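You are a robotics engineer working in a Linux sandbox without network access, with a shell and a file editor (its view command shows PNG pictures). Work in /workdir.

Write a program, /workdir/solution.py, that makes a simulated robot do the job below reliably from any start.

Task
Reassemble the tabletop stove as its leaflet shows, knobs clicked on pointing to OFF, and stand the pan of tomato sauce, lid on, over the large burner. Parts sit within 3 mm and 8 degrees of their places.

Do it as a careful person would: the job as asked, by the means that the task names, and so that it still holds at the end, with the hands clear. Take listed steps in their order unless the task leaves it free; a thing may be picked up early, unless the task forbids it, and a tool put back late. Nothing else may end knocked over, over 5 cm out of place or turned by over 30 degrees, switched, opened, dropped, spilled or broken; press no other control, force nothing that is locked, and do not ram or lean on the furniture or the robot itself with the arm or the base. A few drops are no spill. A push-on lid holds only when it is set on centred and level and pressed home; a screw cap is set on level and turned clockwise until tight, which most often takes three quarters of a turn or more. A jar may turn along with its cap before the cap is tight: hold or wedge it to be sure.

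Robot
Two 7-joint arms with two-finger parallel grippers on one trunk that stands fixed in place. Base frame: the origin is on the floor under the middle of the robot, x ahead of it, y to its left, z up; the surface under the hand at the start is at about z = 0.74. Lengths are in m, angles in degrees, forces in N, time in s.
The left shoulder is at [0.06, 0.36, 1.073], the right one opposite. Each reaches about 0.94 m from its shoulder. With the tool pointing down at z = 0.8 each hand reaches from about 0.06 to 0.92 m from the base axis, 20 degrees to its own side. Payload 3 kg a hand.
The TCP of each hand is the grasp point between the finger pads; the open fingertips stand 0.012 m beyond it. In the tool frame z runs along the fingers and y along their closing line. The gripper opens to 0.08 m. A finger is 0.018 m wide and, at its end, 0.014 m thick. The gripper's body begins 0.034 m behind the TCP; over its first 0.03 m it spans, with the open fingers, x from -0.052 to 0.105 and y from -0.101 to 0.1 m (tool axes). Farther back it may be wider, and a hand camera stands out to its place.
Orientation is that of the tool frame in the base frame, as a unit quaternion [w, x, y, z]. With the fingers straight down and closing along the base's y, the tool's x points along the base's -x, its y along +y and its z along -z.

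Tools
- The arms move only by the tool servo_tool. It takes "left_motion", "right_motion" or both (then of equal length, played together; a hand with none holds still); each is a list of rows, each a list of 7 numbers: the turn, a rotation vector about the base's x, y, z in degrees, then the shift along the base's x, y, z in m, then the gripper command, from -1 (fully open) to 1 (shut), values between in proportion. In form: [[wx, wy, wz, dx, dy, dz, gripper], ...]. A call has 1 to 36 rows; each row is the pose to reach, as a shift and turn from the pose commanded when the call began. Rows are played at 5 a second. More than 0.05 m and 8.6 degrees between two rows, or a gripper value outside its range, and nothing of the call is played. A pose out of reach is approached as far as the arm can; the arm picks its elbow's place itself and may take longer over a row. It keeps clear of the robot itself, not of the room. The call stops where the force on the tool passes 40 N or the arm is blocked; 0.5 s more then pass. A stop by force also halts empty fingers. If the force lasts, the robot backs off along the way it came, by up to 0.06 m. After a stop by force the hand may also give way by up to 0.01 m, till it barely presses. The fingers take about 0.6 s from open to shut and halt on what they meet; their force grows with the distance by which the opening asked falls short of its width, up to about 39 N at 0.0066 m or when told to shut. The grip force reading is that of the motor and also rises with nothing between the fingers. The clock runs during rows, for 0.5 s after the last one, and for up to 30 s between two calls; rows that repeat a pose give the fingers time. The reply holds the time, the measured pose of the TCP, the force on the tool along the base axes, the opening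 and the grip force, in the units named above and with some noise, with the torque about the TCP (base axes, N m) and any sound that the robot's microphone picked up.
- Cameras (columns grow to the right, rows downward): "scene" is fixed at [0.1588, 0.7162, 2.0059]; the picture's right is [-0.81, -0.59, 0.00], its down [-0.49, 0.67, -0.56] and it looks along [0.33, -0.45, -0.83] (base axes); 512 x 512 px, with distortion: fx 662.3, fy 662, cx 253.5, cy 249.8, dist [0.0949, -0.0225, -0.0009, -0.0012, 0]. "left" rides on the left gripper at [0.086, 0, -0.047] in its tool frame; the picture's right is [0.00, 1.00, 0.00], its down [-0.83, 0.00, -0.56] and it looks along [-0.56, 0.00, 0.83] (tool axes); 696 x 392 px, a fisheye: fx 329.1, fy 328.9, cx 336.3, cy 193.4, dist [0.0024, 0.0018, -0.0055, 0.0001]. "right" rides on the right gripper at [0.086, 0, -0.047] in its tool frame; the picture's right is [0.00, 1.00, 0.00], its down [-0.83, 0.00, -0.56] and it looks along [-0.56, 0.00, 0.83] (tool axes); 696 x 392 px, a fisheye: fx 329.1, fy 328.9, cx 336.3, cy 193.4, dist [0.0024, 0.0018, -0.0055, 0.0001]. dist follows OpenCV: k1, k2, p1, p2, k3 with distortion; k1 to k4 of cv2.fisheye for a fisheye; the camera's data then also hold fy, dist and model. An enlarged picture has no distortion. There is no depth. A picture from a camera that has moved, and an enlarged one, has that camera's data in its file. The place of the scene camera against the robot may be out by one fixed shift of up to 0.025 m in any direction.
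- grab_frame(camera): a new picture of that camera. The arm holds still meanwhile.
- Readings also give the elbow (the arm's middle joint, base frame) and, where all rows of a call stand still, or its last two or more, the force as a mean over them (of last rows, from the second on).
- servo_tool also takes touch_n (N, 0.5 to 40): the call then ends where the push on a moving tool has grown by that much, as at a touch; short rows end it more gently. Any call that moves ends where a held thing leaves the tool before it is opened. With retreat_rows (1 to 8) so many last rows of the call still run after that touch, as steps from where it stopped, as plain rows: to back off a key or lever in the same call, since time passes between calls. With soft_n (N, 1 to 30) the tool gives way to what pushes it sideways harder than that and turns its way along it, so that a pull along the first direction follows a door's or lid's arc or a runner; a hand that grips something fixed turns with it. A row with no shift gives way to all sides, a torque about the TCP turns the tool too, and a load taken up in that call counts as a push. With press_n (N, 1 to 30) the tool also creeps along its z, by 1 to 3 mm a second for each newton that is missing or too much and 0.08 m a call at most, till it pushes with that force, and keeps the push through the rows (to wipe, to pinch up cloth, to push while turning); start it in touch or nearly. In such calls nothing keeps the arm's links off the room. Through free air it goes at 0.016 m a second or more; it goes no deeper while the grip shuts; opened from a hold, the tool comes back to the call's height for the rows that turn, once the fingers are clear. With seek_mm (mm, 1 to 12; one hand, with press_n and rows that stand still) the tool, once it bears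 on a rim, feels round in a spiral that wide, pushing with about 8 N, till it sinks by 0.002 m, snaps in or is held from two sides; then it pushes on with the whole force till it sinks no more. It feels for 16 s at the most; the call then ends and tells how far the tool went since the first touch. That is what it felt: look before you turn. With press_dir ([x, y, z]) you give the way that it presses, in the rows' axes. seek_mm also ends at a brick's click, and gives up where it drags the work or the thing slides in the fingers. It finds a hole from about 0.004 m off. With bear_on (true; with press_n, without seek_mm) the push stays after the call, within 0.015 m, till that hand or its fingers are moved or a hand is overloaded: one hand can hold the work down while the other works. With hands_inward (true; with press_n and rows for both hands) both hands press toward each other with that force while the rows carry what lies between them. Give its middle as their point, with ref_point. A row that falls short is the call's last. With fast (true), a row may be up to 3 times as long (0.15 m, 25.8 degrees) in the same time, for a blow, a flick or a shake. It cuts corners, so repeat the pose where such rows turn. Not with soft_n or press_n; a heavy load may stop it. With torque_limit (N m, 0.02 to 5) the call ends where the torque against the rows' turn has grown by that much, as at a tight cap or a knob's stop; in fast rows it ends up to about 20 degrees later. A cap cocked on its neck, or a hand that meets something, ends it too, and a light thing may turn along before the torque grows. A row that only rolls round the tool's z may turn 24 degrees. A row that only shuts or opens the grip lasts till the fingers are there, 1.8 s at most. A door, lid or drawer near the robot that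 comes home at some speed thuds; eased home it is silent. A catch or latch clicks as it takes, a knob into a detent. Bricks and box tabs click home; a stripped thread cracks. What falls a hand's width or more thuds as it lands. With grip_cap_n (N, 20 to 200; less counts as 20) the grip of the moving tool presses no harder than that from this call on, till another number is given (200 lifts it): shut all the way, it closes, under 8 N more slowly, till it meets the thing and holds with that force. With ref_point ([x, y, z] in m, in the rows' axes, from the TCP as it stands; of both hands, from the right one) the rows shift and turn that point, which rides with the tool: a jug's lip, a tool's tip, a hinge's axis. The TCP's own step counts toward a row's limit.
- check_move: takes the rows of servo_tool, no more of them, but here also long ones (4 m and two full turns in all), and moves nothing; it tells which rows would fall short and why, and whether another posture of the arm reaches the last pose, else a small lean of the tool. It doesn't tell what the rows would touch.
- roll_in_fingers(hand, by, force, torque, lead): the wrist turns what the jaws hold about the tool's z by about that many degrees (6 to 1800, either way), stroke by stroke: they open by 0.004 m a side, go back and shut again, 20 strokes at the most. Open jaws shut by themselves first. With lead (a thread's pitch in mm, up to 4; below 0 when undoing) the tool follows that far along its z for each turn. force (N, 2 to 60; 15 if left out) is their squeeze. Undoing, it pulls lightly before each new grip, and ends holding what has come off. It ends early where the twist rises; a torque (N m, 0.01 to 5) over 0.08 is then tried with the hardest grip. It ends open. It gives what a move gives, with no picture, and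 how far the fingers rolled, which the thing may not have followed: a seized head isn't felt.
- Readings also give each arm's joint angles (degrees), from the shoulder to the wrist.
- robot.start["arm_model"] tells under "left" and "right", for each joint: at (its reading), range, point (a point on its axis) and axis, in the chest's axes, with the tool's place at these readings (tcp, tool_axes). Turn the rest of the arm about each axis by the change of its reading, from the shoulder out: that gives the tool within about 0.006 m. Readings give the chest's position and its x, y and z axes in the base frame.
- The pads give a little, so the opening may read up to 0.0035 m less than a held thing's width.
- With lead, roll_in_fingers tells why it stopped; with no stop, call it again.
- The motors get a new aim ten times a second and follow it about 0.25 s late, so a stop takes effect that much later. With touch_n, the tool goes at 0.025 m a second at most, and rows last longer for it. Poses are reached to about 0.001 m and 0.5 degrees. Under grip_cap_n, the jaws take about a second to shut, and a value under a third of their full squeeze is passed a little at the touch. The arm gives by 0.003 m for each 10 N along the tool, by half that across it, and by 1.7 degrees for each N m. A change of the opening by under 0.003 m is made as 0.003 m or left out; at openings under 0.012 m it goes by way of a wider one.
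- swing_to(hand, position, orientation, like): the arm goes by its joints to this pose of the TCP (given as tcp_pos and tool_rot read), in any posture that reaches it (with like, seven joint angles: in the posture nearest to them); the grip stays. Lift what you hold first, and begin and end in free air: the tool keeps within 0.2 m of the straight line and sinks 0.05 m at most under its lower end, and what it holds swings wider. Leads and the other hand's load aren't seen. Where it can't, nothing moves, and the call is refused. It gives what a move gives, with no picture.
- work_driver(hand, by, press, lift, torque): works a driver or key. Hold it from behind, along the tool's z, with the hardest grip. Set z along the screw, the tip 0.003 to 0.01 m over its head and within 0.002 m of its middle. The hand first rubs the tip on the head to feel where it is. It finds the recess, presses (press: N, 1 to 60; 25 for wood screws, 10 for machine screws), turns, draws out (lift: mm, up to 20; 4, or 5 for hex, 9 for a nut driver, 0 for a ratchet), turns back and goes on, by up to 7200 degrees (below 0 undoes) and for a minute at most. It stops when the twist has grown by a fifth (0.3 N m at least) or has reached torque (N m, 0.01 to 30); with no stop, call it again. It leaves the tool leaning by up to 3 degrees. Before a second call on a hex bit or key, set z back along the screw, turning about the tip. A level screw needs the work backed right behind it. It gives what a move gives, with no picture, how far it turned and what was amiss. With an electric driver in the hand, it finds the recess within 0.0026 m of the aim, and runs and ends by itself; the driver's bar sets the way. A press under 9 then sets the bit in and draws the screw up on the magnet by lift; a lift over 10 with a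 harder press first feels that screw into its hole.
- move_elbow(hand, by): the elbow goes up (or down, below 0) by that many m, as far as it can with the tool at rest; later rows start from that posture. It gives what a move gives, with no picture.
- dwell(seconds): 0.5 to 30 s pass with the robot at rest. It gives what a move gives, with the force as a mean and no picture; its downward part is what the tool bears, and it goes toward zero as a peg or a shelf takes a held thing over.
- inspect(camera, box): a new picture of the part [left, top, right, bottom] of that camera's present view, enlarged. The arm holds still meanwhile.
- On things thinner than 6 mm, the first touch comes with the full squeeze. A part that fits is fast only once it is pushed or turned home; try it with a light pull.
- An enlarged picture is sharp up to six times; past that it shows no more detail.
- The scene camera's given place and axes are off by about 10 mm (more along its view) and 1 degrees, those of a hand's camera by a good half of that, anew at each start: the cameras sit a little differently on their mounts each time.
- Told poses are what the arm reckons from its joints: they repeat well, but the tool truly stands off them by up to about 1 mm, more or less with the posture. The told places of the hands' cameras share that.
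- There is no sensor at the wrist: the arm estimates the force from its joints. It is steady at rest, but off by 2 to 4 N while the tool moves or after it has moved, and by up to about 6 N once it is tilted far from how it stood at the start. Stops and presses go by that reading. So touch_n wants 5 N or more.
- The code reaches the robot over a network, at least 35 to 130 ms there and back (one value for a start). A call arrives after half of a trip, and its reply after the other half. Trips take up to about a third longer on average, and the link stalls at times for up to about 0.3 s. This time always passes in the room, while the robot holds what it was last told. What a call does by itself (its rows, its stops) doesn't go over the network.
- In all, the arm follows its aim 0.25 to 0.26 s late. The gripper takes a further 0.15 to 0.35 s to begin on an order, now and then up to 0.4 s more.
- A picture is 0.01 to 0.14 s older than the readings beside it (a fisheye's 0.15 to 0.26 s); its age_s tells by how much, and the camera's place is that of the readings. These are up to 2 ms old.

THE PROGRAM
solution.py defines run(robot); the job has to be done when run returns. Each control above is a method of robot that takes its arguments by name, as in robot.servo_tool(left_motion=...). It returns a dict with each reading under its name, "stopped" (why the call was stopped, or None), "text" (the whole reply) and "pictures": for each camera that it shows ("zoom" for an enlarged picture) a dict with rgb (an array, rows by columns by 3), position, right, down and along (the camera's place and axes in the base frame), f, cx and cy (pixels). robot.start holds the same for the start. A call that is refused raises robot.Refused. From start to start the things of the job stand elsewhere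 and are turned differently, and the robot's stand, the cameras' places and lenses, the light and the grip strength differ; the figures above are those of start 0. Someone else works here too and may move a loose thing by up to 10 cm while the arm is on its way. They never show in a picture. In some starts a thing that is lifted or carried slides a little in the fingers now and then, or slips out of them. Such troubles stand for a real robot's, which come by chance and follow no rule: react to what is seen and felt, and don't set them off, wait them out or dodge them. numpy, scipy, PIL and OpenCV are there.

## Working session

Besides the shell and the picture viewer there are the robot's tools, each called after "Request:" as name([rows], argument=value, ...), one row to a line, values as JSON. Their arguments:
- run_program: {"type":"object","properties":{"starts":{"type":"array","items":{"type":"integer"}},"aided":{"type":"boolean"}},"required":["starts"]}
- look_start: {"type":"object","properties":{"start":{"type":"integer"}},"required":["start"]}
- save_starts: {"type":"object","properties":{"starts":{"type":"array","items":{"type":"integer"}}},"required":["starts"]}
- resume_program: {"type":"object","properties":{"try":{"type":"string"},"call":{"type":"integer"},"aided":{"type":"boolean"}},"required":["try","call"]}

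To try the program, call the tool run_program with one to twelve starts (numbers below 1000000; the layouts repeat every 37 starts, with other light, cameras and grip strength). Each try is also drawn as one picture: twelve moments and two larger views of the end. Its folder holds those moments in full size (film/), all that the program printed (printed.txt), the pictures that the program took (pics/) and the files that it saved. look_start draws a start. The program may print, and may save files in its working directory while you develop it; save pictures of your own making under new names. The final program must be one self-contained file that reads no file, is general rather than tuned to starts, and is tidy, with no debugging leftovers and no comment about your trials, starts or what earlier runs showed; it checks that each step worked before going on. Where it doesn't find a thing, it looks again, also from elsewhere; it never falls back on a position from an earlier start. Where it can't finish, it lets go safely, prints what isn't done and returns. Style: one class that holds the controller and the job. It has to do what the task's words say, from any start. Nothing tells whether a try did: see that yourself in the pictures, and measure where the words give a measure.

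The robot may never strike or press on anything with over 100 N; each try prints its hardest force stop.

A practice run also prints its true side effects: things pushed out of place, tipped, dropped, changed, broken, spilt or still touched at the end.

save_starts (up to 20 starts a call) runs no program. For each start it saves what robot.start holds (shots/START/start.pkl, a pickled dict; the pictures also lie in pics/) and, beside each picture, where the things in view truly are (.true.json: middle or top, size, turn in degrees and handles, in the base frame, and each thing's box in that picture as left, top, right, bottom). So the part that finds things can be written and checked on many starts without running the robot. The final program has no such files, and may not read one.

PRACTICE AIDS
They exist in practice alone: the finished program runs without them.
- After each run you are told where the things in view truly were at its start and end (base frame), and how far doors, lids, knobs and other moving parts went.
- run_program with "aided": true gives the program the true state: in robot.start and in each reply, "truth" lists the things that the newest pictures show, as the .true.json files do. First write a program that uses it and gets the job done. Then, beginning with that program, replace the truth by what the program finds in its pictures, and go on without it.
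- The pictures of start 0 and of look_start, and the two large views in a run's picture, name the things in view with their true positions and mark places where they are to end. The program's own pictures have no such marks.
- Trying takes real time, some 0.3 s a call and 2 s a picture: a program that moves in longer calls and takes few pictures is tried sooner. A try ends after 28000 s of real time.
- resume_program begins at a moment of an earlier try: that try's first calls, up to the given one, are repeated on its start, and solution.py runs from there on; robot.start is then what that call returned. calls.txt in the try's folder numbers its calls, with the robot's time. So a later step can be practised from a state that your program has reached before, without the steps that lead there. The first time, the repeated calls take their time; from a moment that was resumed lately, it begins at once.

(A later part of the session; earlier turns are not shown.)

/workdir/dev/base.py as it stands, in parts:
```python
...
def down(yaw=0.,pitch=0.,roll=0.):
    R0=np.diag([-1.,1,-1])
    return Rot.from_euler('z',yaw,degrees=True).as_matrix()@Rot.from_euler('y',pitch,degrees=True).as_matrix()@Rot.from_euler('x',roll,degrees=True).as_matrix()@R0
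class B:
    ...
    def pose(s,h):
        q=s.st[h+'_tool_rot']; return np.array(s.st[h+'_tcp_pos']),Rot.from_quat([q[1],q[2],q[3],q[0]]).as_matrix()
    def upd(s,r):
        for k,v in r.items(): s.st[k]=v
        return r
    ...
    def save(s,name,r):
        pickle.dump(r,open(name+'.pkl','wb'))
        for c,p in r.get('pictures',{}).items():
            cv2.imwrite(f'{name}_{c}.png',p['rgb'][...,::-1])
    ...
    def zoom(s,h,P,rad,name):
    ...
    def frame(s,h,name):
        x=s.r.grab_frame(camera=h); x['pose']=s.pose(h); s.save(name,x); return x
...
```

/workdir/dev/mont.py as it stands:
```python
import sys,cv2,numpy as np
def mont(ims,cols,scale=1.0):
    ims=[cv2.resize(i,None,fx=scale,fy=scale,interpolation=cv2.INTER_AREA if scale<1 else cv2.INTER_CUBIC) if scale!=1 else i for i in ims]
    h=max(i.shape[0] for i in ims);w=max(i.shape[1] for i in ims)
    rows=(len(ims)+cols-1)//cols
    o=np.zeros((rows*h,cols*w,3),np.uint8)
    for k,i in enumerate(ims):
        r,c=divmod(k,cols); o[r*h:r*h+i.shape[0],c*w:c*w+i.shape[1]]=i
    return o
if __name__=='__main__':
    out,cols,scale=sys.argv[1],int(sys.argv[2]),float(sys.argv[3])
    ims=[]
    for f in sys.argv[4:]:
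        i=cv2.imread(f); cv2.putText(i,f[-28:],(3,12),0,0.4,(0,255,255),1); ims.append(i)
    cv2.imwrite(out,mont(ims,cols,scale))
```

View /workdir/view/a.png

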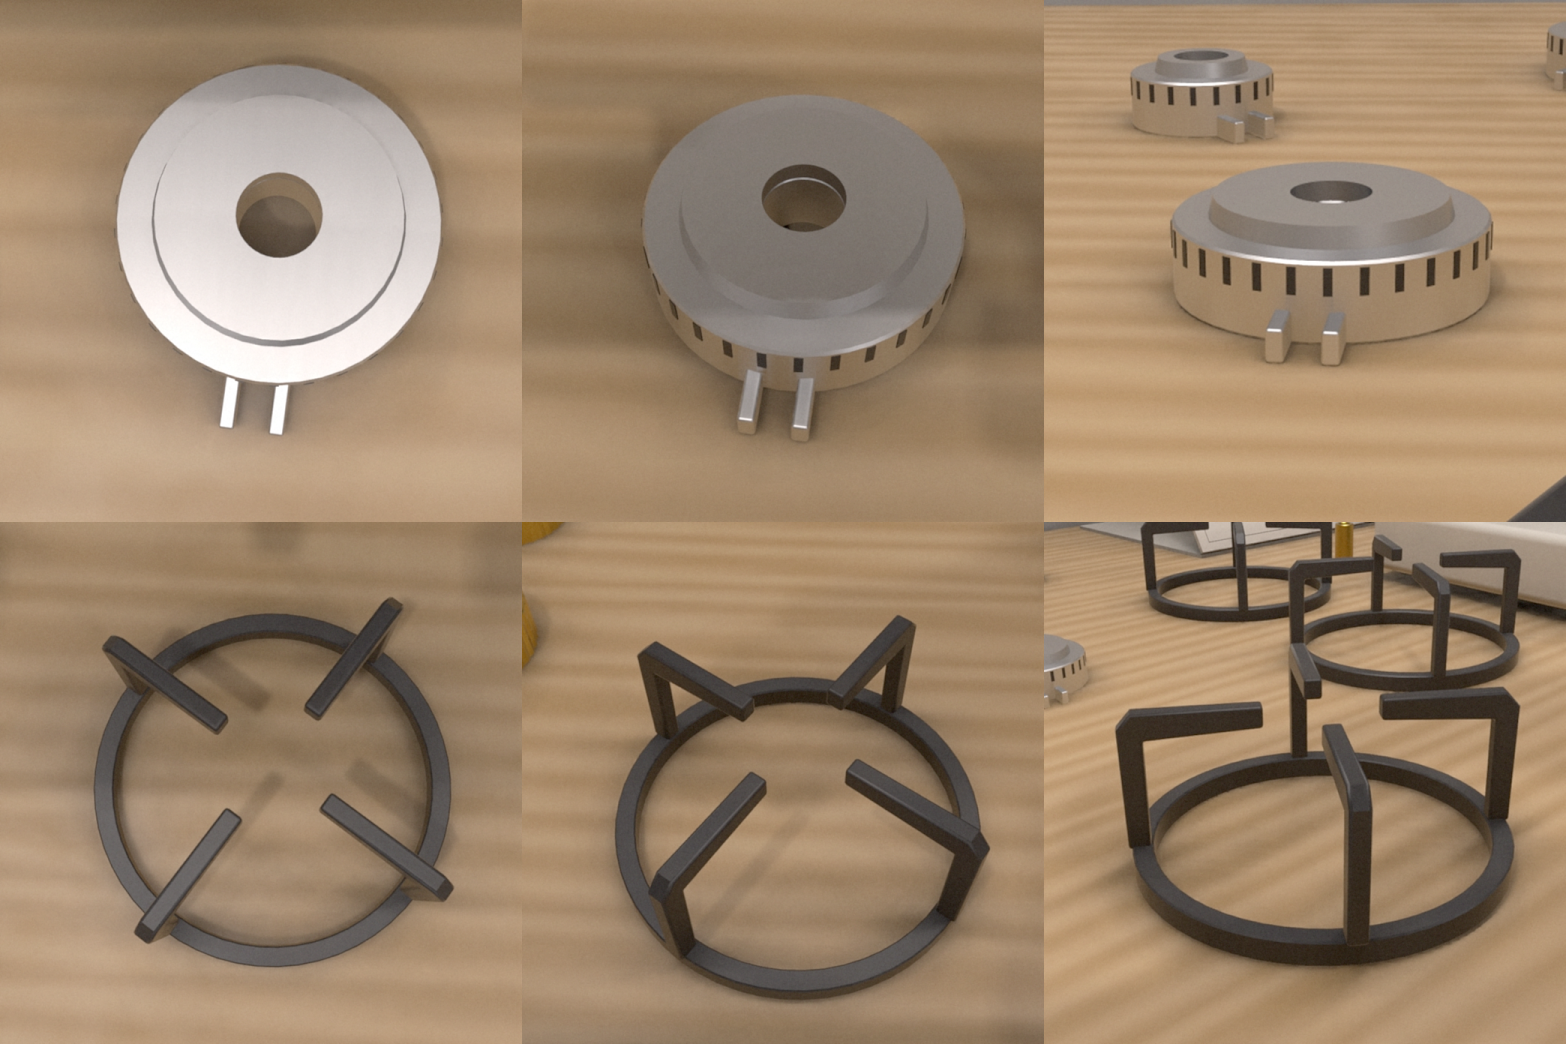

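View /workdir/view/b.png

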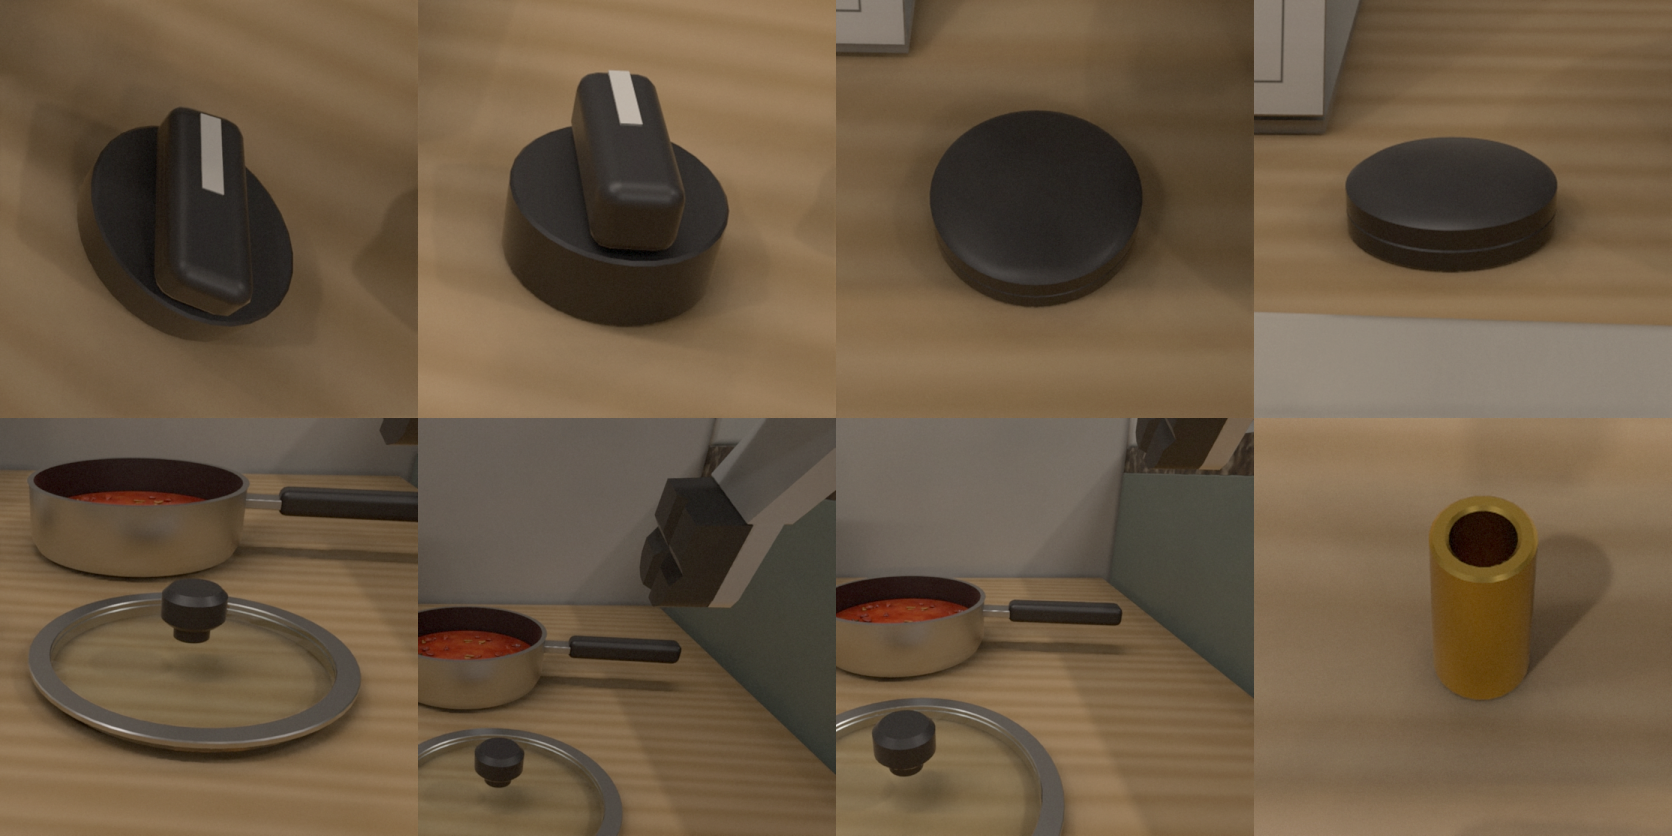

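```bash
cd /workdir; cat >> dev/base.py <<'E'
    def go(s,h,p,yaw,pitch=0,g=None,hold=2,**kw):
        if not hasattr(s,'ang'): s.ang={'left':np.zeros(2),'right':np.zeros(2)}
        p0,R0=s.pose(h); a0=s.ang[h]; a1=np.array([yaw,pitch],float); d=np.array(p)-p0
        if g is not None: s.g[h]=g
        n=int(max(1,np.ceil(np.linalg.norm(d)/0.045),np.ceil(np.linalg.norm(a1-a0)/8)))
        rows=[[*Rot.from_matrix(down(*(a0+(a1-a0)*k/n))@R0.T).as_rotvec(degrees=True),*(d*k/n),s.g[h]] for k in range(1,n+1)]
        rows+=[rows[-1]]*hold
        r=s.upd(s.r.servo_tool(**{h+'_motion':[[float(x) for x in r] for r in rows]},**kw)); s.ang[h]=a1
        p1,R1=s.pose(h)
        print(h,'go',np.round(p,4),yaw,pitch,'err',np.round((p1-p)*1000,1),np.round(Rot.from_matrix(R1@down(yaw,pitch).T).as_rotvec(degrees=True),2),r[h+'_joint angles'],'F',r[h+'_contact_force'],'gap',r[h+'_finger_gap'],r[h+'_grip_force'],r['stopped'])
        return r
    def see(s,h,P,dist,yaw=0,pitch=0,off=0):
        R=down(yaw,pitch); a=np.radians(34.2-off)
        d=R@np.array([-np.sin(a),0,np.cos(a)])
        return s.go(h,np.array(P)-d*dist-R@np.array([0.086,0,-0.047]),yaw,pitch)
E
cat dev/base.py > solution.py; cat >> solution.py <<'E'
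def run(robot):
    b=B(robot)
    T={}
    for t in robot.start['truth']: T.setdefault(t['name'],[]).append(t)
    t=T['tabletop stove'][0]; st=np.array(t['centre']); a=np.radians(t['yaw']+90); ex=np.array([np.cos(a),np.sin(a),0]); ey=np.array([-np.sin(a),np.cos(a),0])
    P=st-ex*0.05+[0,0,0.011]
    b.go('left',[0.5,0.5,1.0],0)
    for k,(d,yaw,pitch,off) in enumerate([(0.22,0,0,10),(0.35,0,0,10),(0.22,0,20,0),(0.25,0,-15,10),(0.25,-50,0,10),(0.25,-85,0,10),(0.25,50,0,10),(0.25,100,0,10),(0.25,150,0,10),(0.22,190,0,10),(0.25,190,20,0),(0.33,190,0,10)]):
        b.see('right',P,d,yaw,pitch,off); b.frame('right',f'cal_right_{k}'); b.zoom('right',P,0.2,f'calz_right_{k}')
    b.go('right',[0.5,-0.5,1.05],0)
    for k,(d,yaw,pitch,off) in enumerate([(0.22,0,0,10),(0.35,0,0,10),(0.22,0,20,0),(0.25,0,-15,10),(0.25,50,0,10),(0.25,-50,0,10),(0.25,-100,0,10),(0.25,-150,0,10),(0.22,-190,0,10),(0.25,-220,20,0)]):
        b.see('left',P,d,yaw,pitch,off); b.frame('left',f'cal_left_{k}'); b.zoom('left',P,0.2,f'calz_left_{k}')
    sc=robot.start['pictures']['scene']
    p=np.array([0.55,0.2,1.05])
    az=np.degrees(np.arctan2(*(p-sc['position'])[[1,0]]))
    for k,(yaw,g) in enumerate([(az-90,-1),(az,-1),(az+90,1)]):
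        b.go('left',p,yaw,0,g,hold=5)
        q=p+[0,0,0.06]-sc['position']; u=np.array([q@sc['right'],q@sc['down']])/(q@sc['along'])*sc['f']+[sc['cx'],sc['cy']]; r=0.14/np.linalg.norm(q)*sc['f']
        x=robot.inspect(camera='scene',box=[int(np.clip(v,0,512)) for v in (u[0]-r,u[1]-r,u[0]+r,u[1]+r)]); x['pose']=b.pose('left'); b.save(f'hand{k}',x)
    b.frame('left','shut')
    print(robot.check_move(left_motion=[[0,0,0,0.1,0,0,1],[0,0,0,0.3,0,0,1],[0,0,0,0.4,0,0,1]]))
E
```

```text
(no output)
```

Request:
run_program(starts=[1], aided=true)

```text
start 1: the program ran to its end; ended at 73 s after 76 calls; force stops 0; side effects: none; picture: runs/005_start1/film.png
truly, at the start (base frame, m): tabletop stove middle [0.587, -0.126, 0.779], turned -90.0 degrees; mixer tube middle [0.737, 0.037, 0.755], turned -78.0 degrees; large burner crown middle [0.714, 0.334, 0.749], turned -74.0 degrees; large flame cap middle [0.788, -0.137, 0.745], turned -103.0 degrees; pan stand middle [0.611, 0.186, 0.766], turned -84.0 degrees; mixer tube middle [0.782, 0.076, 0.755], turned -111.0 degrees; medium burner crown middle [0.905, 0.33, 0.749], turned -125.0 degrees; medium flame cap middle [0.77, -0.238, 0.745], turned -71.0 degrees; pan stand middle [0.833, 0.191, 0.766], turned -69.0 degrees; mixer tube middle [0.825, -0.066, 0.755], turned -92.0 degrees; small burner crown middle [0.739, 0.434, 0.749], turned -54.0 degrees; small flame cap middle [0.794, -0.308, 0.745], turned -90.0 degrees; pan stand middle [0.568, 0.349, 0.766], turned -88.0 degrees; small sauce pan middle [0.881, -0.492, 0.762], turned -107.0 degrees; pan lid middle [0.684, -0.444, 0.759], turned -92.0 degrees; control knob middle [0.552, -0.39, 0.752], turned -47.0 degrees
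truly, at the end (base frame, m): tabletop stove middle [0.587, -0.126, 0.779], turned -90.0 degrees; mixer tube middle [0.737, 0.037, 0.755], turned -78.0 degrees; large burner crown middle [0.714, 0.334, 0.749], turned -74.0 degrees; large flame cap middle [0.788, -0.137, 0.745], turned -103.0 degrees; pan stand middle [0.611, 0.186, 0.766], turned -84.0 degrees; mixer tube middle [0.782, 0.076, 0.755], turned -111.0 degrees; medium burner crown middle [0.905, 0.33, 0.749], turned -125.0 degrees; medium flame cap middle [0.77, -0.238, 0.745], turned -71.0 degrees; pan stand middle [0.833, 0.191, 0.766], turned -69.0 degrees; mixer tube middle [0.825, -0.066, 0.755], turned -92.0 degrees; small burner crown middle [0.739, 0.434, 0.749], turned -54.0 degrees; small flame cap middle [0.794, -0.308, 0.745], turned -90.0 degrees; pan stand middle [0.568, 0.349, 0.766], turned -88.0 degrees; small sauce pan middle [0.881, -0.492, 0.762], turned -107.0 degrees; pan lid middle [0.684, -0.444, 0.759], turned -92.0 degrees; control knob middle [0.552, -0.39, 0.752], turned -47.0 degrees
from here)', 'left hand would fall short': 'row 2, 3 (row 2: the arm is stretched; short by 0.023 m and 0.0 degrees; no clear posture reaches the last pose from here)', 'truth': [{'name': 'tabletop stove', 'centre': [0.587, -0.126, 0.779], 'size': [0.44, 0.21, 0.079], 'yaw': -90.0, 'tilt': 0, 'foot_top_z': [0.74, 0.819]}, {'name': 'mixer tube', 'centre': [0.737, 0.037, 0.755], 'size': [0.014, 0.014, 0.03], 'yaw': -78.0, 'tilt': 0, 'foot_top_z': [0.74, 0.77]}, {'name': 'large burner crown', 'centre': [0.714, 0.334, 0.749], 'size': [0.06, 0.069, 0.019], 'yaw': -74.0, 'tilt': 0, 'foot_top_z': [0.74, 0.759]}, {'name': 'large flame cap', 'centre': [0.788, -0.137, 0.745], 'size': [0.06, 0.06, 0.01], 'yaw':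 -103.0, 'tilt': 0, 'foot_top_z': [0.74, 0.75]}, {'name': 'pan stand', 'centre': [0.611, 0.186, 0.766], 'size': [0.121, 0.121, 0.052], 'yaw': -84.0, 'tilt': 0, 'foot_top_z': [0.74, 0.792]}, {'name': 'mixer tube', 'centre': [0.782, 0.076, 0.755], 'size': [0.014, 0.014, 0.03], 'yaw': -111.0, 'tilt': 0, 'foot_top_z': [0.74, 0.77]}, {'name': 'medium burner crown', 'centre': [0.905, 0.33, 0.749], 'size': [0.05, 0.059, 0.019], 'yaw': -125.0, 'tilt': 0, 'foot_top_z': [0.74, 0.759]}, {'name': 'medium flame cap', 'centre': [0.77, -0.238, 0.745], 'size': [0.05, 0.05, 0.01], 'yaw': -71.0, 'tilt': 0, 'foot_top_z': [0.74, 0.75]}, {'name': 'pan stand', 'centre': [0.833, 0.191, 0.766], 'size': [0.121, 0.121, 0.052], 'yaw': -69.0, 'tilt': 0, 'foot_top_z': [0.74, 0.792]}, {'name': 'mixer tube', 'centre': [0.825, -0.066, 0.755], 'size': [0.014, 0.014, 0.03], 'yaw': -92.0, 'tilt': 0, 'foot_top_z': [0.74, 0.77]}, {'name': 'small burner crown', 'centre': [0.739, 0.434, 0.749], 'size': [0.04, 0.049, 0.019], 'yaw': -54.0, 'tilt': 0, 'foot_top_z': [0.74, 0.759]}, {'name': 'small flame cap', 'centre': [0.794, -0.308, 0.745], 'size': [0.04, 0.04, 0.01], 'yaw': -90.0, 'tilt': 0, 'foot_top_z': [0.74, 0.75]}, {'name': 'pan stand', 'centre': [0.568, 0.349, 0.766], 'size': [0.121, 0.121, 0.052], 'yaw': -88.0, 'tilt': 0, 'foot_top_z': [0.74, 0.792]}, {'name': 'small sauce pan', 'centre': [0.881, -0.492, 0.762], 'size': [0.251, 0.142, 0.045], 'yaw': -107.0, 'tilt': 0, 'foot_top_z': [0.74, 0.785]}, {'name': 'pan lid', 'centre': [0.684, -0.444, 0.759], 'size': [0.144, 0.144, 0.039], 'yaw': -92.0, 'tilt': 0, 'foot_top_z': [0.74, 0.779]}, {'name': 'control knob', 'centre': [0.552, -0.39, 0.752], 'size': [0.032, 0.032, 0.025], 'yaw': -47.0, 'tilt': 0, 'foot_top_z': [0.74, 0.765]}], 'pictures': {}}
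```

```bash
cd /workdir; d=$(ls -d runs/*_start1 | tail -1); cut -c1-900 $d/printed.txt; python3 dev/mont.py view/a.png 3 1 $d/hand?_zoom.png
```

```text
left go [0.5 0.5 1. ] 0 0 err [-0.1  0.4  0.1] [ 0.    0.   -0.11] [-3.7, -9.5, -13.9, 140.5, -3.0, 48.9, -15.5] F [0.0, 0.7, -0.6] gap 0.08 0.1 None
right go [ 0.5328 -0.126   0.9437] 0 0 err [-0.3 -0.3  0. ] [0. 0. 0.] [17.3, 6.7, 9.0, 130.7, -1.6, 42.7, 27.4] F [-0.7, -0.4, 0.7] gap 0.08 0.0 None
right go [ 0.4795 -0.126   1.0622] 0 0 err [-0.3 -0.5 -0.4] [0. 0. 0.] [18.4, -11.0, 10.4, 132.3, 2.3, 58.6, 27.4] F [-0.5, 0.9, -0.2] gap 0.08 0.1 None
right go [ 0.5478 -0.126   0.9297] 0 20 err [0.4 0.7 0.4] [-0.19  0.04  0.27] [15.8, 19.1, 8.0, 112.5, 5.5, 67.1, 20.6] F [0.7, -0.3, 0.0] gap 0.08 0.1 None
right go [ 0.4742 -0.126   0.9606] 0 -15 err [ 0.1 -0.5 -0.1] [0.45 0.18 0.06] [19.3, -6.9, 10.7, 149.0, -13.4, 25.3, 41.6] F [-0.2, 0.2, -1.4] gap 0.08 0.1 None
right go [ 0.5264 -0.1134  0.971 ] -50 0 err [-0.1  0.6 -0.1] [-0.16  0.2   0.1 ] [16.9, 4.2, 11.1, 129.3, -1.1, 46.8, 78.6] F [-1.9, -0.7, 0.5] gap 0.08 0.0 None
right go [ 0.5356 -0.1096  0.971 ] -85 0 err [ 0.1  0.1 -0. ] [-0.15 -0.33 -0.06] [18.4, 5.6, 9.5, 127.6, -1.6, 46.7, 114.1] F [-1.0, -0.6, -0.7] gap 0.08 0.0 None
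right go [ 0.5264 -0.1386  0.971 ] 50 0 err [ 0.3 -0.9  0.5] [ 0.05 -0.1  -0.2 ] [12.2, 2.2, 13.1, 131.9, -0.8, 45.8, -23.9] F [-0.2, 1.4, -0.1] gap 0.08 0.1 None
right go [ 0.5399 -0.1422  0.971 ] 100 0 err [ 0.1  0.  -0.4] [-0.07 -0.09  0.23] [10.5, 4.0, 14.0, 129.7, -1.5, 46.3, -74.7] F [-0.9, 0.6, -0.8] gap 0.08 0.1 None
right go [ 0.5513 -0.1342  0.971 ] 150 0 err [-0.1  0.2 -0.2] [-0.03 -0.11 -0.16] [8.6, 6.3, 16.4, 126.9, -2.5, 47.1, -123.2] F [-2.0, -0.2, 0.0] gap 0.08 0.0 None
right go [ 0.5411 -0.1253  0.9437] 190 0 err [-0.3  0.4  0.1] [ 0.1   0.12 -0.13] [6.7, 8.3, 19.4, 129.0, -3.9, 43.3, -161.1] F [-0.1, 0.2, 1.5] gap 0.08 0.0 None
right go [ 0.5336 -0.1266  0.9588] 190 20 err [-0.   0.1  0.4] [0.07 0.   0.15] [7.4, 0.5, 18.1, 143.1, -17.5, 17.8, -148.8] F [0.3, 1.0, -1.7] gap 0.08 0.1 None
right go [ 0.5855 -0.1174  1.044 ] 190 0 err [-0.3 -0.3 -0.2] [-0.01  0.11 -0.13] [7.1, 7.0, 18.3, 114.2, -2.6, 59.2, -163.4] F [-0.3, 0.9, -0.9] gap 0.08 0.0 None
right go [ 0.5  -0.5   1.05] 0 0 err [0.3 0.3 0.4] [-0.11  0.    0.23] [-20.7, -13.3, 3.0, 136.7, 0.7, 56.6, -18.3] F [-0.9, 1.8, -0.1] gap 0.08 0.1 None
left go [ 0.5328 -0.126   0.9437] 0 0 err [-0.5 -0.1 -0.3] [0.   0.   0.11] [32.2, 30.9, 16.0, 95.4, -9.9, 55.1, 51.8] F [-0.5, 1.8, 0.4] gap 0.08 0.1 None
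left go [ 0.4795 -0.126   1.0622] 0 0 err [-0.1  0.1  0.2] [-0.11 -0.11  0.11] [32.7, 17.5, 18.6, 97.6, -6.0, 65.9, 53.1] F [-0.3, 1.2, -1.4] gap 0.08 0.1 None
left go [ 0.5478 -0.126   0.9297] 0 20 err [ 0.2  0.4 -0.1] [-0.04  0.04 -0.23] [28.8, 44.4, 18.0, 74.0, 1.2, 77.9, 42.8] F [0.3, 1.5, 0.7] gap 0.08 0.1 None
left go [ 0.4742 -0.126   0.9606] 0 -15 err [0.2 0.  0.2] [ 0.08 -0.06  0.24] [41.6, 19.1, 10.5, 112.8, -23.3, 41.4, 68.0] F [-1.8, 1.2, 0.8] gap 0.08 0.0 None
left go [ 0.5264 -0.1386  0.971 ] 50 0 err [ 0.2 -0.4 -0.6] [0.   0.   0.05] [41.0, 29.1, 7.1, 92.8, -4.0, 58.3, 99.4] F [-0.5, 0.5, 0.3] gap 0.08 0.1 None
left go [ 0.5264 -0.1134  0.971 ] -50 0 err [-0.3  0.1  0.4] [ 0.1   0.21 -0.16] [26.1, 27.5, 22.4, 97.6, -11.9, 57.6, 2.5] F [1.1, -0.1, 1.5] gap 0.08 0.2 None
left go [ 0.5399 -0.1098  0.971 ] -100 0 err [ 0.5 -0.  -0.1] [0.   0.   0.18] [19.3, 30.2, 29.7, 95.6, -17.0, 58.7, -45.4] F [-0.4, 0.7, 1.3] gap 0.08 0.1 None
left go [ 0.5513 -0.1178  0.971 ] -150 0 err [-0.5  0.2  0.1] [-0.08 -0.14 -0.2 ] [14.1, 34.9, 37.2, 91.6, -23.3, 61.4, -92.6] F [-1.9, 1.2, 0.7] gap 0.08 0.1 None
left go [ 0.5411 -0.1267  0.9437] -190 0 err [ 0.2 -0.2 -0.2] [ 0.22 -0.13  0.24] [11.1, 39.3, 42.5, 92.2, -29.8, 60.4, -127.4] F [-0.6, 1.0, 0.2] gap 0.08 0.0 None
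left go [ 0.5344 -0.1238  0.9588] -220 20 err [-0.3 -0.2  0.1] [ 0.1   0.34 -0.28] [1.9, 31.2, 46.8, 110.2, -42.8, 33.7, -146.4] F [0.6, 2.4, 0.6] gap 0.08 0.1 None
left go [0.55 0.2  1.05] -138.09479421898152 0 err [0.3 0.1 0.3] [ 0.4  -0.09  0.04] [-22.0, -5.3, 39.5, 126.6, 3.6, 57.7, -122.6] F [0.4, 0.8, 0.1] gap 0.08 0.0 None
left go [0.55 0.2  1.05] -48.094794218981534 0 err [ 0.   0.3 -0.1] [ 0.01 -0.26  0.09] [-30.1, -6.4, 47.2, 126.9, 5.5, 57.3, -34.0] F [-1.5, 2.1, 0.1] gap 0.08 0.0 None
left go [0.55 0.2  1.05] 41.905205781018466 0 err [ 0.  -0.5 -0.1] [ 0.12 -0.32 -0.07] [-37.6, -7.3, 54.5, 126.8, 6.9, 57.5, 54.8] F [-0.1, 0.9, -0.3] gap 0.0 22.1 None
{'stopped': None, 'text': 'left hand would fall short: row 2, 3 (row 2: the arm is stretched; short by 0.023 m and 0.0 degrees; no clear posture reaches the last pose from here)', 'left hand would fall short': 'row 2, 3 (row 2: the arm is stretched; short by 0.023 m and 0.0 degrees; no clear posture reaches the last pose from here)', 'truth': [{'name': 'tabletop stove', 'centre': [0.587, -0.126, 0.779], 'size': [0.44, 0.21, 0.079], 'yaw': -90.0, 'tilt': 0, 'foot_top_z': [0.74, 0.819]}, {'name': 'mixer tube', 'centre': [0.737, 0.037, 0.755], 'size': [0.014, 0.014, 0.03], 'yaw': -78.0, 'tilt': 0, 'foot_top_z': [0.74, 0.77]}, {'name': 'large burner crown', 'centre': [0.714, 0.334, 0.749], 'size': [0.06, 0.069, 0.019], 'yaw': -74.0, 'tilt': 0, 'foot_top_z': [0.74, 0.759]}, {'name': 'large flame cap', 'centre': [0.788, -0.137, 0.745], 'size': [0.06, 0.06, 0.01], 'yaw': -103.0, 'tilt': 0, 'foo
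```

View /workdir/view/a.png

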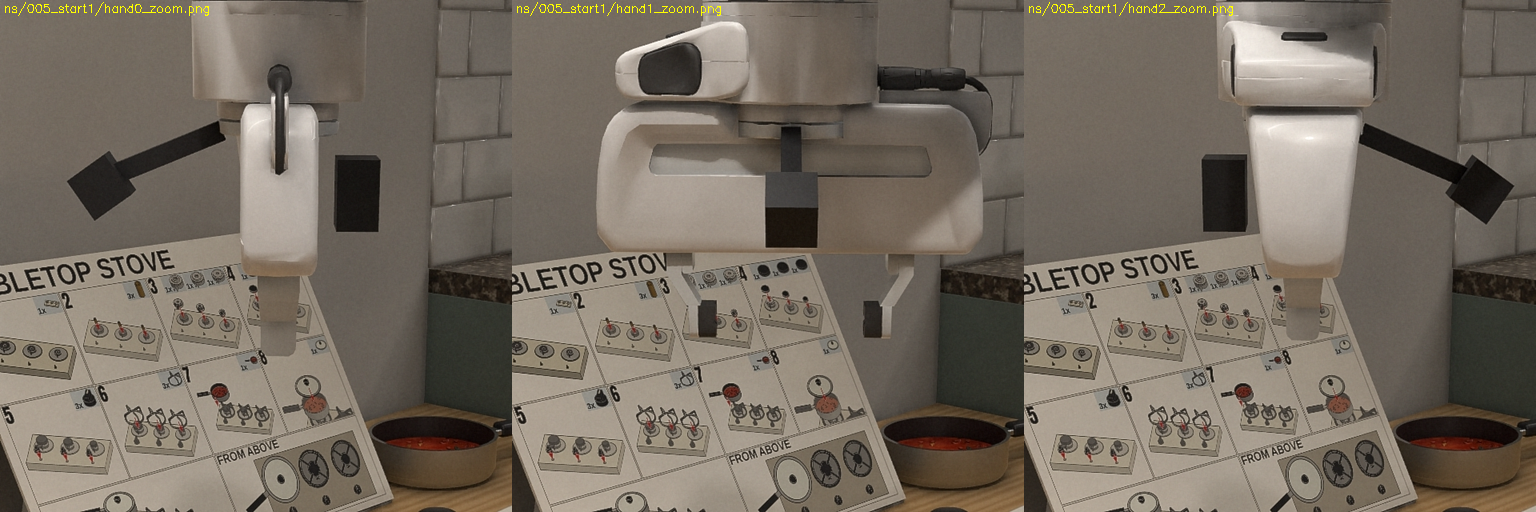

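```bash
cd /workdir; cat > dev/cam.py <<'E'
import numpy as np, cv2, pickle
from scipy.spatial.transform import Rotation as Rot
from scipy.optimize import least_squares
from scipy import ndimage
class View:
    def __init__(s,pic,cal=np.zeros(6)):
        s.pic=pic; s.rgb=pic['rgb']; s.fish=pic.get('model')=='fisheye'
        s.f=np.array([pic['f'],pic.get('fy',pic['f'])]); s.c=np.array([pic['cx'],pic['cy']]); s.k=np.array(pic.get('dist',np.zeros(4)))[:4]
        u,_,vt=np.linalg.svd(np.array([pic['right'],pic['down'],pic['along']]).T); s.R0=u@vt; s.o0=np.array(pic['position'],float)
        s.set(cal)
    def set(s,cal):
        s.R=s.R0@Rot.from_rotvec(cal[3:6]).as_matrix(); s.o=s.o0+s.R0@cal[:3]; return s
    def project(s,P):
        q=(np.asarray(P)-s.o)@s.R
        if not s.fish: return q[...,:2]/q[...,2:]*s.f+s.c
        r=np.hypot(q[...,0],q[...,1])+1e-12; t=np.arctan2(r,q[...,2]); t2=t*t
        td=t*(1+t2*(s.k[0]+t2*(s.k[1]+t2*(s.k[2]+t2*s.k[3]))))
        return q[...,:2]*(td/r)[...,None]*s.f+s.c
    def ray(s,uv):
        m=(np.asarray(uv,float)-s.c)/s.f
        if s.fish:
            td=np.hypot(m[...,0],m[...,1])+1e-12; t=td.copy()
            for _ in range(6):
                t2=t*t; t=td/(1+t2*(s.k[0]+t2*(s.k[1]+t2*(s.k[2]+t2*s.k[3]))))
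            d=np.concatenate([m*(np.sin(t)/td)[...,None],np.cos(t)[...,None]],-1)
        else:
            d=np.concatenate([m,np.ones(m.shape[:-1]+(1,))],-1); d/=np.linalg.norm(d,axis=-1,keepdims=True)
        return d@s.R.T
    def hit(s,uv,z):
        d=s.ray(uv); return s.o+d*((z-s.o[2])/d[...,2])[...,None]
def load(f,cal=np.zeros(6)):
    d=pickle.load(open(f,'rb')); v=View(list(d['pictures'].values())[0],cal); v.rec=d; return v
E
cat > dev/ba.py <<'E'
import sys,glob; sys.path.insert(0,'dev')
from cam import *
np.set_printoptions(suppress=True,precision=3,linewidth=200)
d='runs/005_start1/'
C=np.array([0.587,-0.126,0.79])
def blobs(v):
    g=v.rgb[...,1].astype(np.float32)
    bg=cv2.morphologyEx(cv2.GaussianBlur(g,(0,0),1),cv2.MORPH_CLOSE,np.ones((41,41)))
    r=g/np.maximum(bg,1)
    n,lab,st,cen=cv2.connectedComponentsWithStats((r<0.6).astype(np.uint8))
    out=[]
    for i in range(1,n):
        if not 6<st[i,4]<1500: continue
        x,y,w,h=st[i,:4]
        if x<5 or y<5 or x+w>g.shape[1]-5 or y+h>g.shape[0]-5: continue
        sl=np.s_[y-4:y+h+4,x-4:x+w+4]; m=lab[sl]==i
        m2=ndimage.binary_dilation(m,iterations=2); ring=ndimage.binary_dilation(m2,iterations=2)&~m2
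        b=np.median(g[sl][ring]); wgt=np.clip((b-g[sl])/b-0.08,0,None)*m2
        c=np.array(ndimage.center_of_mass(wgt))[::-1]+[x-4,y-4]
        col=v.rgb[sl][m].mean(0)
        out.append((c,st[i,4],col[0]/col[1]))
    return out
for h in ['right','left']:
  for kind in ['cal','calz']:
    V=[load(f) for f in sorted(glob.glob(d+f'{kind}_{h}_*.pkl'),key=lambda s:int(s.split('_')[-1][:-4]))]
    B=[blobs(v) for v in V]
    if h=='right' and kind=='cal':
        for c,a,red in B[0]:
            p=V[0].hit(c,0.79)-C
            if abs(p[0])<0.105 and abs(p[1])<0.22 and p[0]<-0.03: print(p*1000,a,red)
E
python3 dev/ba.py
```

```text
[-84.27   -1.439   0.   ] 372 1.1991112538815718
[-84.565  22.851   0.   ] 104 1.064366632337796
[ -82.084 -147.927    0.   ] 254 1.175177145427961
[ -83.269 -122.542    0.   ] 71 1.0515329419439008
[-84.075 145.737   0.   ] 92 1.2845606350944427
[-85.747 166.322   0.   ] 49 1.0433507170795306
[-61.713 -11.703   0.   ] 24 1.0768285187461586
[-60.471  -1.079   0.   ] 71 2.5046489259378006
[-61.335 -21.997   0.   ] 11 1.0843373493975903
[-61.278 -16.489   0.   ] 14 1.067484662576687
[-62.206 121.588   0.   ] 8 1.0507425742574257
[-61.698 142.642   0.   ] 37 2.0157208588957056
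[ -60.406 -160.33     0.   ] 11 1.0546265328874025
[ -58.996 -146.721    0.   ] 42 1.987929433611885
[-33.36    0.156   0.   ] 53 1.0412985411958084
scipy/ndimage/_measurements.py:1550: RuntimeWarning: invalid value encountered in scalar divide
  results = [sum_labels(input * grids[dir].astype(float), labels, index) / normalizer
```

```bash
cd /workdir; cat > dev/ba.py <<'E'
import sys,glob,warnings; sys.path.insert(0,'dev'); warnings.simplefilter('ignore')
from cam import *
np.set_printoptions(suppress=True,precision=3,linewidth=200)
d='runs/005_start1/'
C=np.array([0.587,-0.126,0.79])
M=np.array([[u,v+b,0] for b in (-0.145,0,0.145) for u,v in ((-0.0565,0),(-0.080,0.023),(-0.100,0.013))])+C
def mark(v,P,rad,red):
    """centroid of a dark mark in a rectified patch"""
    for it in range(3):
        n=60; s=(0.009 if it==0 else rad+0.0022)/n
        gx,gy=np.meshgrid(np.arange(-n,n+1)*s,np.arange(-n,n+1)*s)
        uv=v.project(P+np.stack([gx,gy,0*gx],-1)).astype(np.float32)
        if uv.min()<1 or uv[...,0].max()>v.rgb.shape[1]-2 or uv[...,1].max()>v.rgb.shape[0]-2:
            if it: return None
        im=cv2.remap(v.rgb.astype(np.float32),uv[...,0],uv[...,1],cv2.INTER_LINEAR)
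        g=im[...,1]; rr=np.hypot(gx,gy)
        if it==0:
            sc=(im[...,0]-im[...,1])/np.median(g) if red else -g/np.median(g)
            sg=rad/1.5/s
            sc=cv2.GaussianBlur(sc,(0,0),sg)-cv2.GaussianBlur(sc,(0,0),2*sg)
            i=np.unravel_index(sc.argmax(),sc.shape); P=P+[gx[i],gy[i],0]; continue
        ring=(rr>rad+0.001)&(rr<rad+0.002); b=np.median(g[ring]); lo=np.median(g[rr<rad*0.3])
        if lo>0.62*b or np.percentile(g[ring],5)<0.8*b: return None
        w=np.clip(((b-g)/(b-lo)-0.25)/0.5,0,1)*(rr<rad+0.001)
        P=P+[(w*gx).sum()/w.sum(),(w*gy).sum()/w.sum(),0]
    return v.project(P),w.sum()*s*s
for h in ['right','left']:
  for kind in ['cal','calz']:
    V=[load(f) for f in sorted(glob.glob(d+f'{kind}_{h}_*.pkl'),key=lambda s:int(s.split('_')[-1][:-4]))]
    cal=np.zeros(6); X=M.copy()
    for rnd in range(2):
        obs=[]
        for i,v in enumerate(V):
            v.set(cal)
            for j,P in enumerate(X):
                m=mark(v,P,[0.005,0.0037,0.0018][j%3],j%3==0)
                if m is not None: obs.append((i,j,m[0],m[1]))
        def res(x):
            X=x[6:33].reshape(9,3); E=x[33:].reshape(-1,6); out=[]
            for i,v in enumerate(V): v.set(x[:6]+E[i]*[1,1,1,1,1,1])
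            for i,j,uv,a in obs: out.append((V[i].project(X[j])-uv)/0.15)
            return np.concatenate(out+[(E/([3e-4]*3+[7e-4]*3)).ravel()])
        x0=np.r_[cal,X.ravel(),np.zeros(6*len(V))]
        r=least_squares(res,x0,loss='soft_l1',x_scale=1e-3); cal=r.x[:6]; X=r.x[6:33].reshape(9,3)
    E=r.x[33:].reshape(-1,6)
    print(h,kind,len(obs),'cal',cal[:3]*1000,np.degrees(cal[3:]),'rms px',np.median(abs(r.fun[:2*len(obs)]))*0.15*1.48)
    print(((X-C)*1000).T); print('area',[np.median([o[3] for o in obs if o[1]%3==k])*1e6 for k in range(3)])
    print('pose err',E[:,:3].std(0)*1000,np.degrees(E[:,3:].std(0)))
E
python3 dev/ba.py
```

```text
right cal 70 cal [-1.692  7.776  5.469] [-0.237  0.544  0.206] rms px 0.047180850508106574
[[ -48.816  -73.136  -94.882  -49.944  -74.188  -95.913  -50.939  -75.73   -97.013]
 [-145.567 -121.516 -132.001   -0.721   23.19    12.664  144.229  166.97   157.56 ]
 [  -0.173   -0.008    0.032   -0.221   -0.193   -0.176   -0.285    1.166   -0.237]]
area [np.float32(29.120424), np.float32(37.641712), np.float32(7.044412)]
pose err [0.15  0.107 0.181] [0.008 0.015 0.018]
right calz 88 cal [-1.956  8.161  5.006] [-0.15   0.556  0.191] rms px 0.02709696148050398
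[[ -48.867  -73.114  -94.851  -49.926  -74.243  -95.996  -51.123  -75.385  -97.138]
 [-145.701 -121.726 -132.286   -0.748   23.19    12.609  144.268  168.197  157.609]
 [   0.229    0.197    0.202    0.04     0.115    0.14     0.126    0.103    0.115]]
area [np.float32(29.47145), np.float32(40.44393), np.float32(7.0462985)]
pose err [0.109 0.122 0.17 ] [0.008 0.009 0.019]
left cal 80 cal [-0.211  1.62   5.44 ] [0.224 0.17  0.432] rms px 0.04255399982833808
[[ -48.409  -72.703  -94.417  -49.854  -74.159  -95.878  -51.27   -75.599  -97.334]
 [-144.382 -120.528 -131.041    0.482   24.338   13.758  145.268  169.079  158.468]
 [   0.962    0.916    1.031    1.143    1.152    1.163    1.316    1.366    1.339]]
area [np.float32(29.259935), np.float32(39.479282), np.float32(7.5445347)]
pose err [0.157 0.404 0.132] [0.013 0.011 0.033]
left calz 88 cal [-0.189  1.726  5.159] [0.293 0.126 0.467] rms px 0.0347454574962876
[[ -48.515  -72.793  -94.529  -49.809  -74.122  -95.881  -51.166  -75.448  -97.194]
 [-144.585 -120.656 -131.241    0.454   24.363   13.761  145.418  169.288  158.685]
 [   0.998    0.987    0.987    1.105    1.16     1.178    1.339    1.374    1.336]]
area [np.float32(28.162933), np.float32(39.417603), np.float32(7.0808973)]
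pose err [0.06  0.332 0.217] [0.01  0.014 0.024]
```

```bash
cd /workdir; cat > dev/conv.py <<'E'
exec(open('dev/ba.py').read().split("for h in ['right'")[0])
for h,cal in (('right',[-1.956,8.161,5.006,-0.15,0.556,0.191]),('left',[-0.189,1.726,5.159,0.293,0.126,0.467])):
    cal=np.r_[np.array(cal[:3])/1000,np.radians(cal[3:])]
    X=np.array([[u,v+b,0] for b in (-0.145,0,0.145) for u,v in ((-0.05,0),(-0.074,0.024),(-0.096,0.0137))])+C
    A=[]
    for k in range(10):
        a=load(d+f'cal_{h}_{k}.pkl',cal); z=load(d+f'calz_{h}_{k}.pkl',cal)
        for j,P in enumerate(X):
            if j%3==0: continue
            m=mark(a,P,[0.005,0.0037,0.0018][j%3],j%3==0); n=mark(z,P,[0.005,0.0037,0.0018][j%3],j%3==0)
            if m is None or n is None: continue
            e=a.project(z.hit(n[0],0.79))-m[0]
            A.append([k,*m[0],*e,z.f[0],*z.c])
    A=np.array(A)
    for k in range(10):
        s=A[A[:,0]==k]; 
        if len(s): print(h,k,len(s),s[:,3:5].mean(0),s[:,3:5].std(0),s[0,5:])
    print(np.linalg.lstsq(np.c_[np.ones(len(A)),(A[:,1:3]-[336,193])/300],A[:,3:5],rcond=None)[0])
E
python3 dev/conv.py
```

```text
right 0 6 [0.009 0.145] [0.106 0.024] [215.3 348.7 343.2]
right 1 6 [0.446 0.481] [0.053 0.023] [466.8 348.6 415.9]
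right 2 6 [-0.028 -0.051] [0.058 0.027] [216.1 350.  343.2]
right 3 6 [0.307 0.327] [0.07  0.052] [277.3 352.1 342.9]
right 4 4 [0.095 0.416] [0.018 0.06 ] [277.4 347.4 342.9]
right 5 4 [0.323 0.296] [0.041 0.047] [277.3 352.1 342.9]
right 6 4 [0.223 0.261] [0.045 0.032] [278.3 346.2 342.9]
right 7 4 [0.799 0.209] [0.074 0.034] [277.4 347.4 342.9]
right 8 6 [0.234 0.292] [0.036 0.042] [277.4 347.4 342.9]
right 9 6 [0.112 0.243] [0.04  0.031] [215.3 346.1 343.2]
[[ 0.288  0.256]
 [-0.045 -0.024]
 [ 0.282 -0.01 ]]
left 0 6 [0.013 0.079] [0.045 0.046] [215.3 348.7 343.2]
left 1 6 [0.387 0.507] [0.033 0.024] [466.8 348.6 416.9]
left 2 6 [0.396 0.116] [0.062 0.051] [214.5 349.9 343.2]
left 3 6 [0.065 0.288] [0.06  0.036] [278.3 351.  342.9]
left 4 4 [-0.396  0.774] [0.128 0.041] [277.4 347.4 342.9]
left 5 4 [0.115 0.454] [0.085 0.06 ] [279.3 347.4 342.9]
left 6 4 [0.314 0.258] [0.051 0.043] [278.3 351.  342.9]
left 7 6 [0.129 0.281] [0.034 0.069] [278.3 348.5 342.9]
left 8 6 [0.16  0.235] [0.021 0.055] [214.5 347.4 343.2]
left 9 5 [0.377 0.126] [0.063 0.034] [277.3 352.1 342.9]
[[ 0.193  0.297]
 [-0.027  0.082]
 [ 0.157  0.027]]
```

```bash
cd /workdir; sed -i 's/^        print(h,.go.,np.round(p,4).*$/        if r["stopped"] or np.linalg.norm(p1-p)>0.002 or getattr(s,"verbose",0): print(h,"go",np.round(p,4),yaw,pitch,"err",np.round((p1-p)*1000,1),r[h+"_joint angles"],"F",r[h+"_contact_force"],"gap",r[h+"_finger_gap"],r[h+"_grip_force"],r["stopped"])/; s/pitch=0,g=None,hold=2/pitch=0,g=None,hold=4/' dev/base.py
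cat dev/base.py > solution.py; cat >> solution.py <<'E'
def run(robot):
    b=B(robot)
    T={}
    for t in robot.start['truth']: T.setdefault(t['name'],[]).append(np.array(t['centre']))
    st=T['tabletop stove'][0]
    b.go('left',[0.5,0.5,1.0],0)
    def tour(h,name,P,rad,views):
        for k,v in enumerate(views):
            b.see(h,P,*v); b.zoom(h,P,rad,f'{name}_{k}')
    h='right'
    for k,y in enumerate([-0.145,0,0.145]):
        tour(h,f'burner{k}',st+[0.025,y,0.02],0.06,[(0.2,0,0,22),(0.2,0,0,-22)]+([(0.24,80,-10,-22)] if k==1 else []))
    tour(h,'spindle',st+[-0.074,0,0.02],0.032,[(0.2,80,-10,-22),(0.17,0,0,22),(0.2,0,0,-22)])
    b.go(h,[0.5,-0.38,1.0],0)
    tour(h,'knob',T['control knob'][0],0.03,[(0.17,0,0,22),(0.2,0,0,0),(0.24,-60,0,-22),(0.24,45,0,-22)])
    tour(h,'lid',T['pan lid'][0],0.085,[(0.25,0,10,10),(0.3,0,-15,-15)])
    P=T['small sauce pan'][0]
    tour(h,'pan',P,0.14,[(0.33,0,0,0),(0.4,0,-20,-12),(0.35,-50,-10,-10)])
    b.frame(h,'counter')
    b.go(h,[0.65,-0.3,1.0],0)
    for n in ['small','medium','large']:
        tour(h,'cap_'+n,T[n+' flame cap'][0],0.04,[(0.22,0,0,8),(0.3,0,-15,-10)])
    b.go(h,[0.7,-0.12,1.0],0,-15); b.frame(h,'leaf0')
    b.go(h,[0.6,-0.3,1.1],30,-15); b.frame(h,'leaf1')
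    b.go(h,[0.5,-0.45,1.05],0)
    h='left'
    b.go(h,[0.6,0.2,1.0],0)
    tour(h,'tube',T['mixer tube'][1],0.03,[(0.2,0,0,15),(0.25,-30,-10,-15)])
    for n in ['large','small']:
        tour(h,'crown_'+n,T[n+' burner crown'][0],0.045,[(0.17,0,0,22),(0.2,0,0,0),(0.26,0,-15,-15)])
    tour(h,'crown_medium',T['medium burner crown'][0],0.045,[(0.2,0,-10,10),(0.26,0,-15,-15)])
    tour(h,'stand',T['pan stand'][2],0.08,[(0.25,0,10,10),(0.25,0,0,0),(0.3,-45,-5,-15)])
    print('done')
E
```

```text
(no output)
```

Request:
run_program(starts=[1], aided=true)

```text
start 1: the program ran to its end; ended at 115 s after 86 calls; force stops 0; side effects: none; picture: runs/006_start1/film.png
truly, at the start (base frame, m): tabletop stove middle [0.587, -0.126, 0.779], turned -90.0 degrees; mixer tube middle [0.737, 0.037, 0.755], turned -78.0 degrees; large burner crown middle [0.714, 0.334, 0.749], turned -74.0 degrees; large flame cap middle [0.788, -0.137, 0.745], turned -103.0 degrees; pan stand middle [0.611, 0.186, 0.766], turned -84.0 degrees; mixer tube middle [0.782, 0.076, 0.755], turned -111.0 degrees; medium burner crown middle [0.905, 0.33, 0.749], turned -125.0 degrees; medium flame cap middle [0.77, -0.238, 0.745], turned -71.0 degrees; pan stand middle [0.833, 0.191, 0.766], turned -69.0 degrees; mixer tube middle [0.825, -0.066, 0.755], turned -92.0 degrees; small burner crown middle [0.739, 0.434, 0.749], turned -54.0 degrees; small flame cap middle [0.794, -0.308, 0.745], turned -90.0 degrees; pan stand middle [0.568, 0.349, 0.766], turned -88.0 degrees; small sauce pan middle [0.881, -0.492, 0.762], turned -107.0 degrees; pan lid middle [0.684, -0.444, 0.759], turned -92.0 degrees; control knob middle [0.552, -0.39, 0.752], turned -47.0 degrees
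truly, at the end (base frame, m): tabletop stove middle [0.587, -0.126, 0.779], turned -90.0 degrees; mixer tube middle [0.737, 0.037, 0.755], turned -78.0 degrees; large burner crown middle [0.714, 0.334, 0.749], turned -74.0 degrees; large flame cap middle [0.788, -0.137, 0.745], turned -103.0 degrees; pan stand middle [0.611, 0.186, 0.766], turned -84.0 degrees; mixer tube middle [0.782, 0.076, 0.755], turned -111.0 degrees; medium burner crown middle [0.905, 0.33, 0.749], turned -125.0 degrees; medium flame cap middle [0.77, -0.238, 0.745], turned -71.0 degrees; pan stand middle [0.833, 0.191, 0.766], turned -69.0 degrees; mixer tube middle [0.825, -0.066, 0.755], turned -92.0 degrees; small burner crown middle [0.739, 0.434, 0.749], turned -54.0 degrees; small flame cap middle [0.794, -0.308, 0.745], turned -90.0 degrees; pan stand middle [0.568, 0.349, 0.766], turned -88.0 degrees; small sauce pan middle [0.881, -0.492, 0.762], turned -107.0 degrees; pan lid middle [0.684, -0.444, 0.759], turned -92.0 degrees; control knob middle [0.552, -0.39, 0.752], turned -47.0 degrees
done
```

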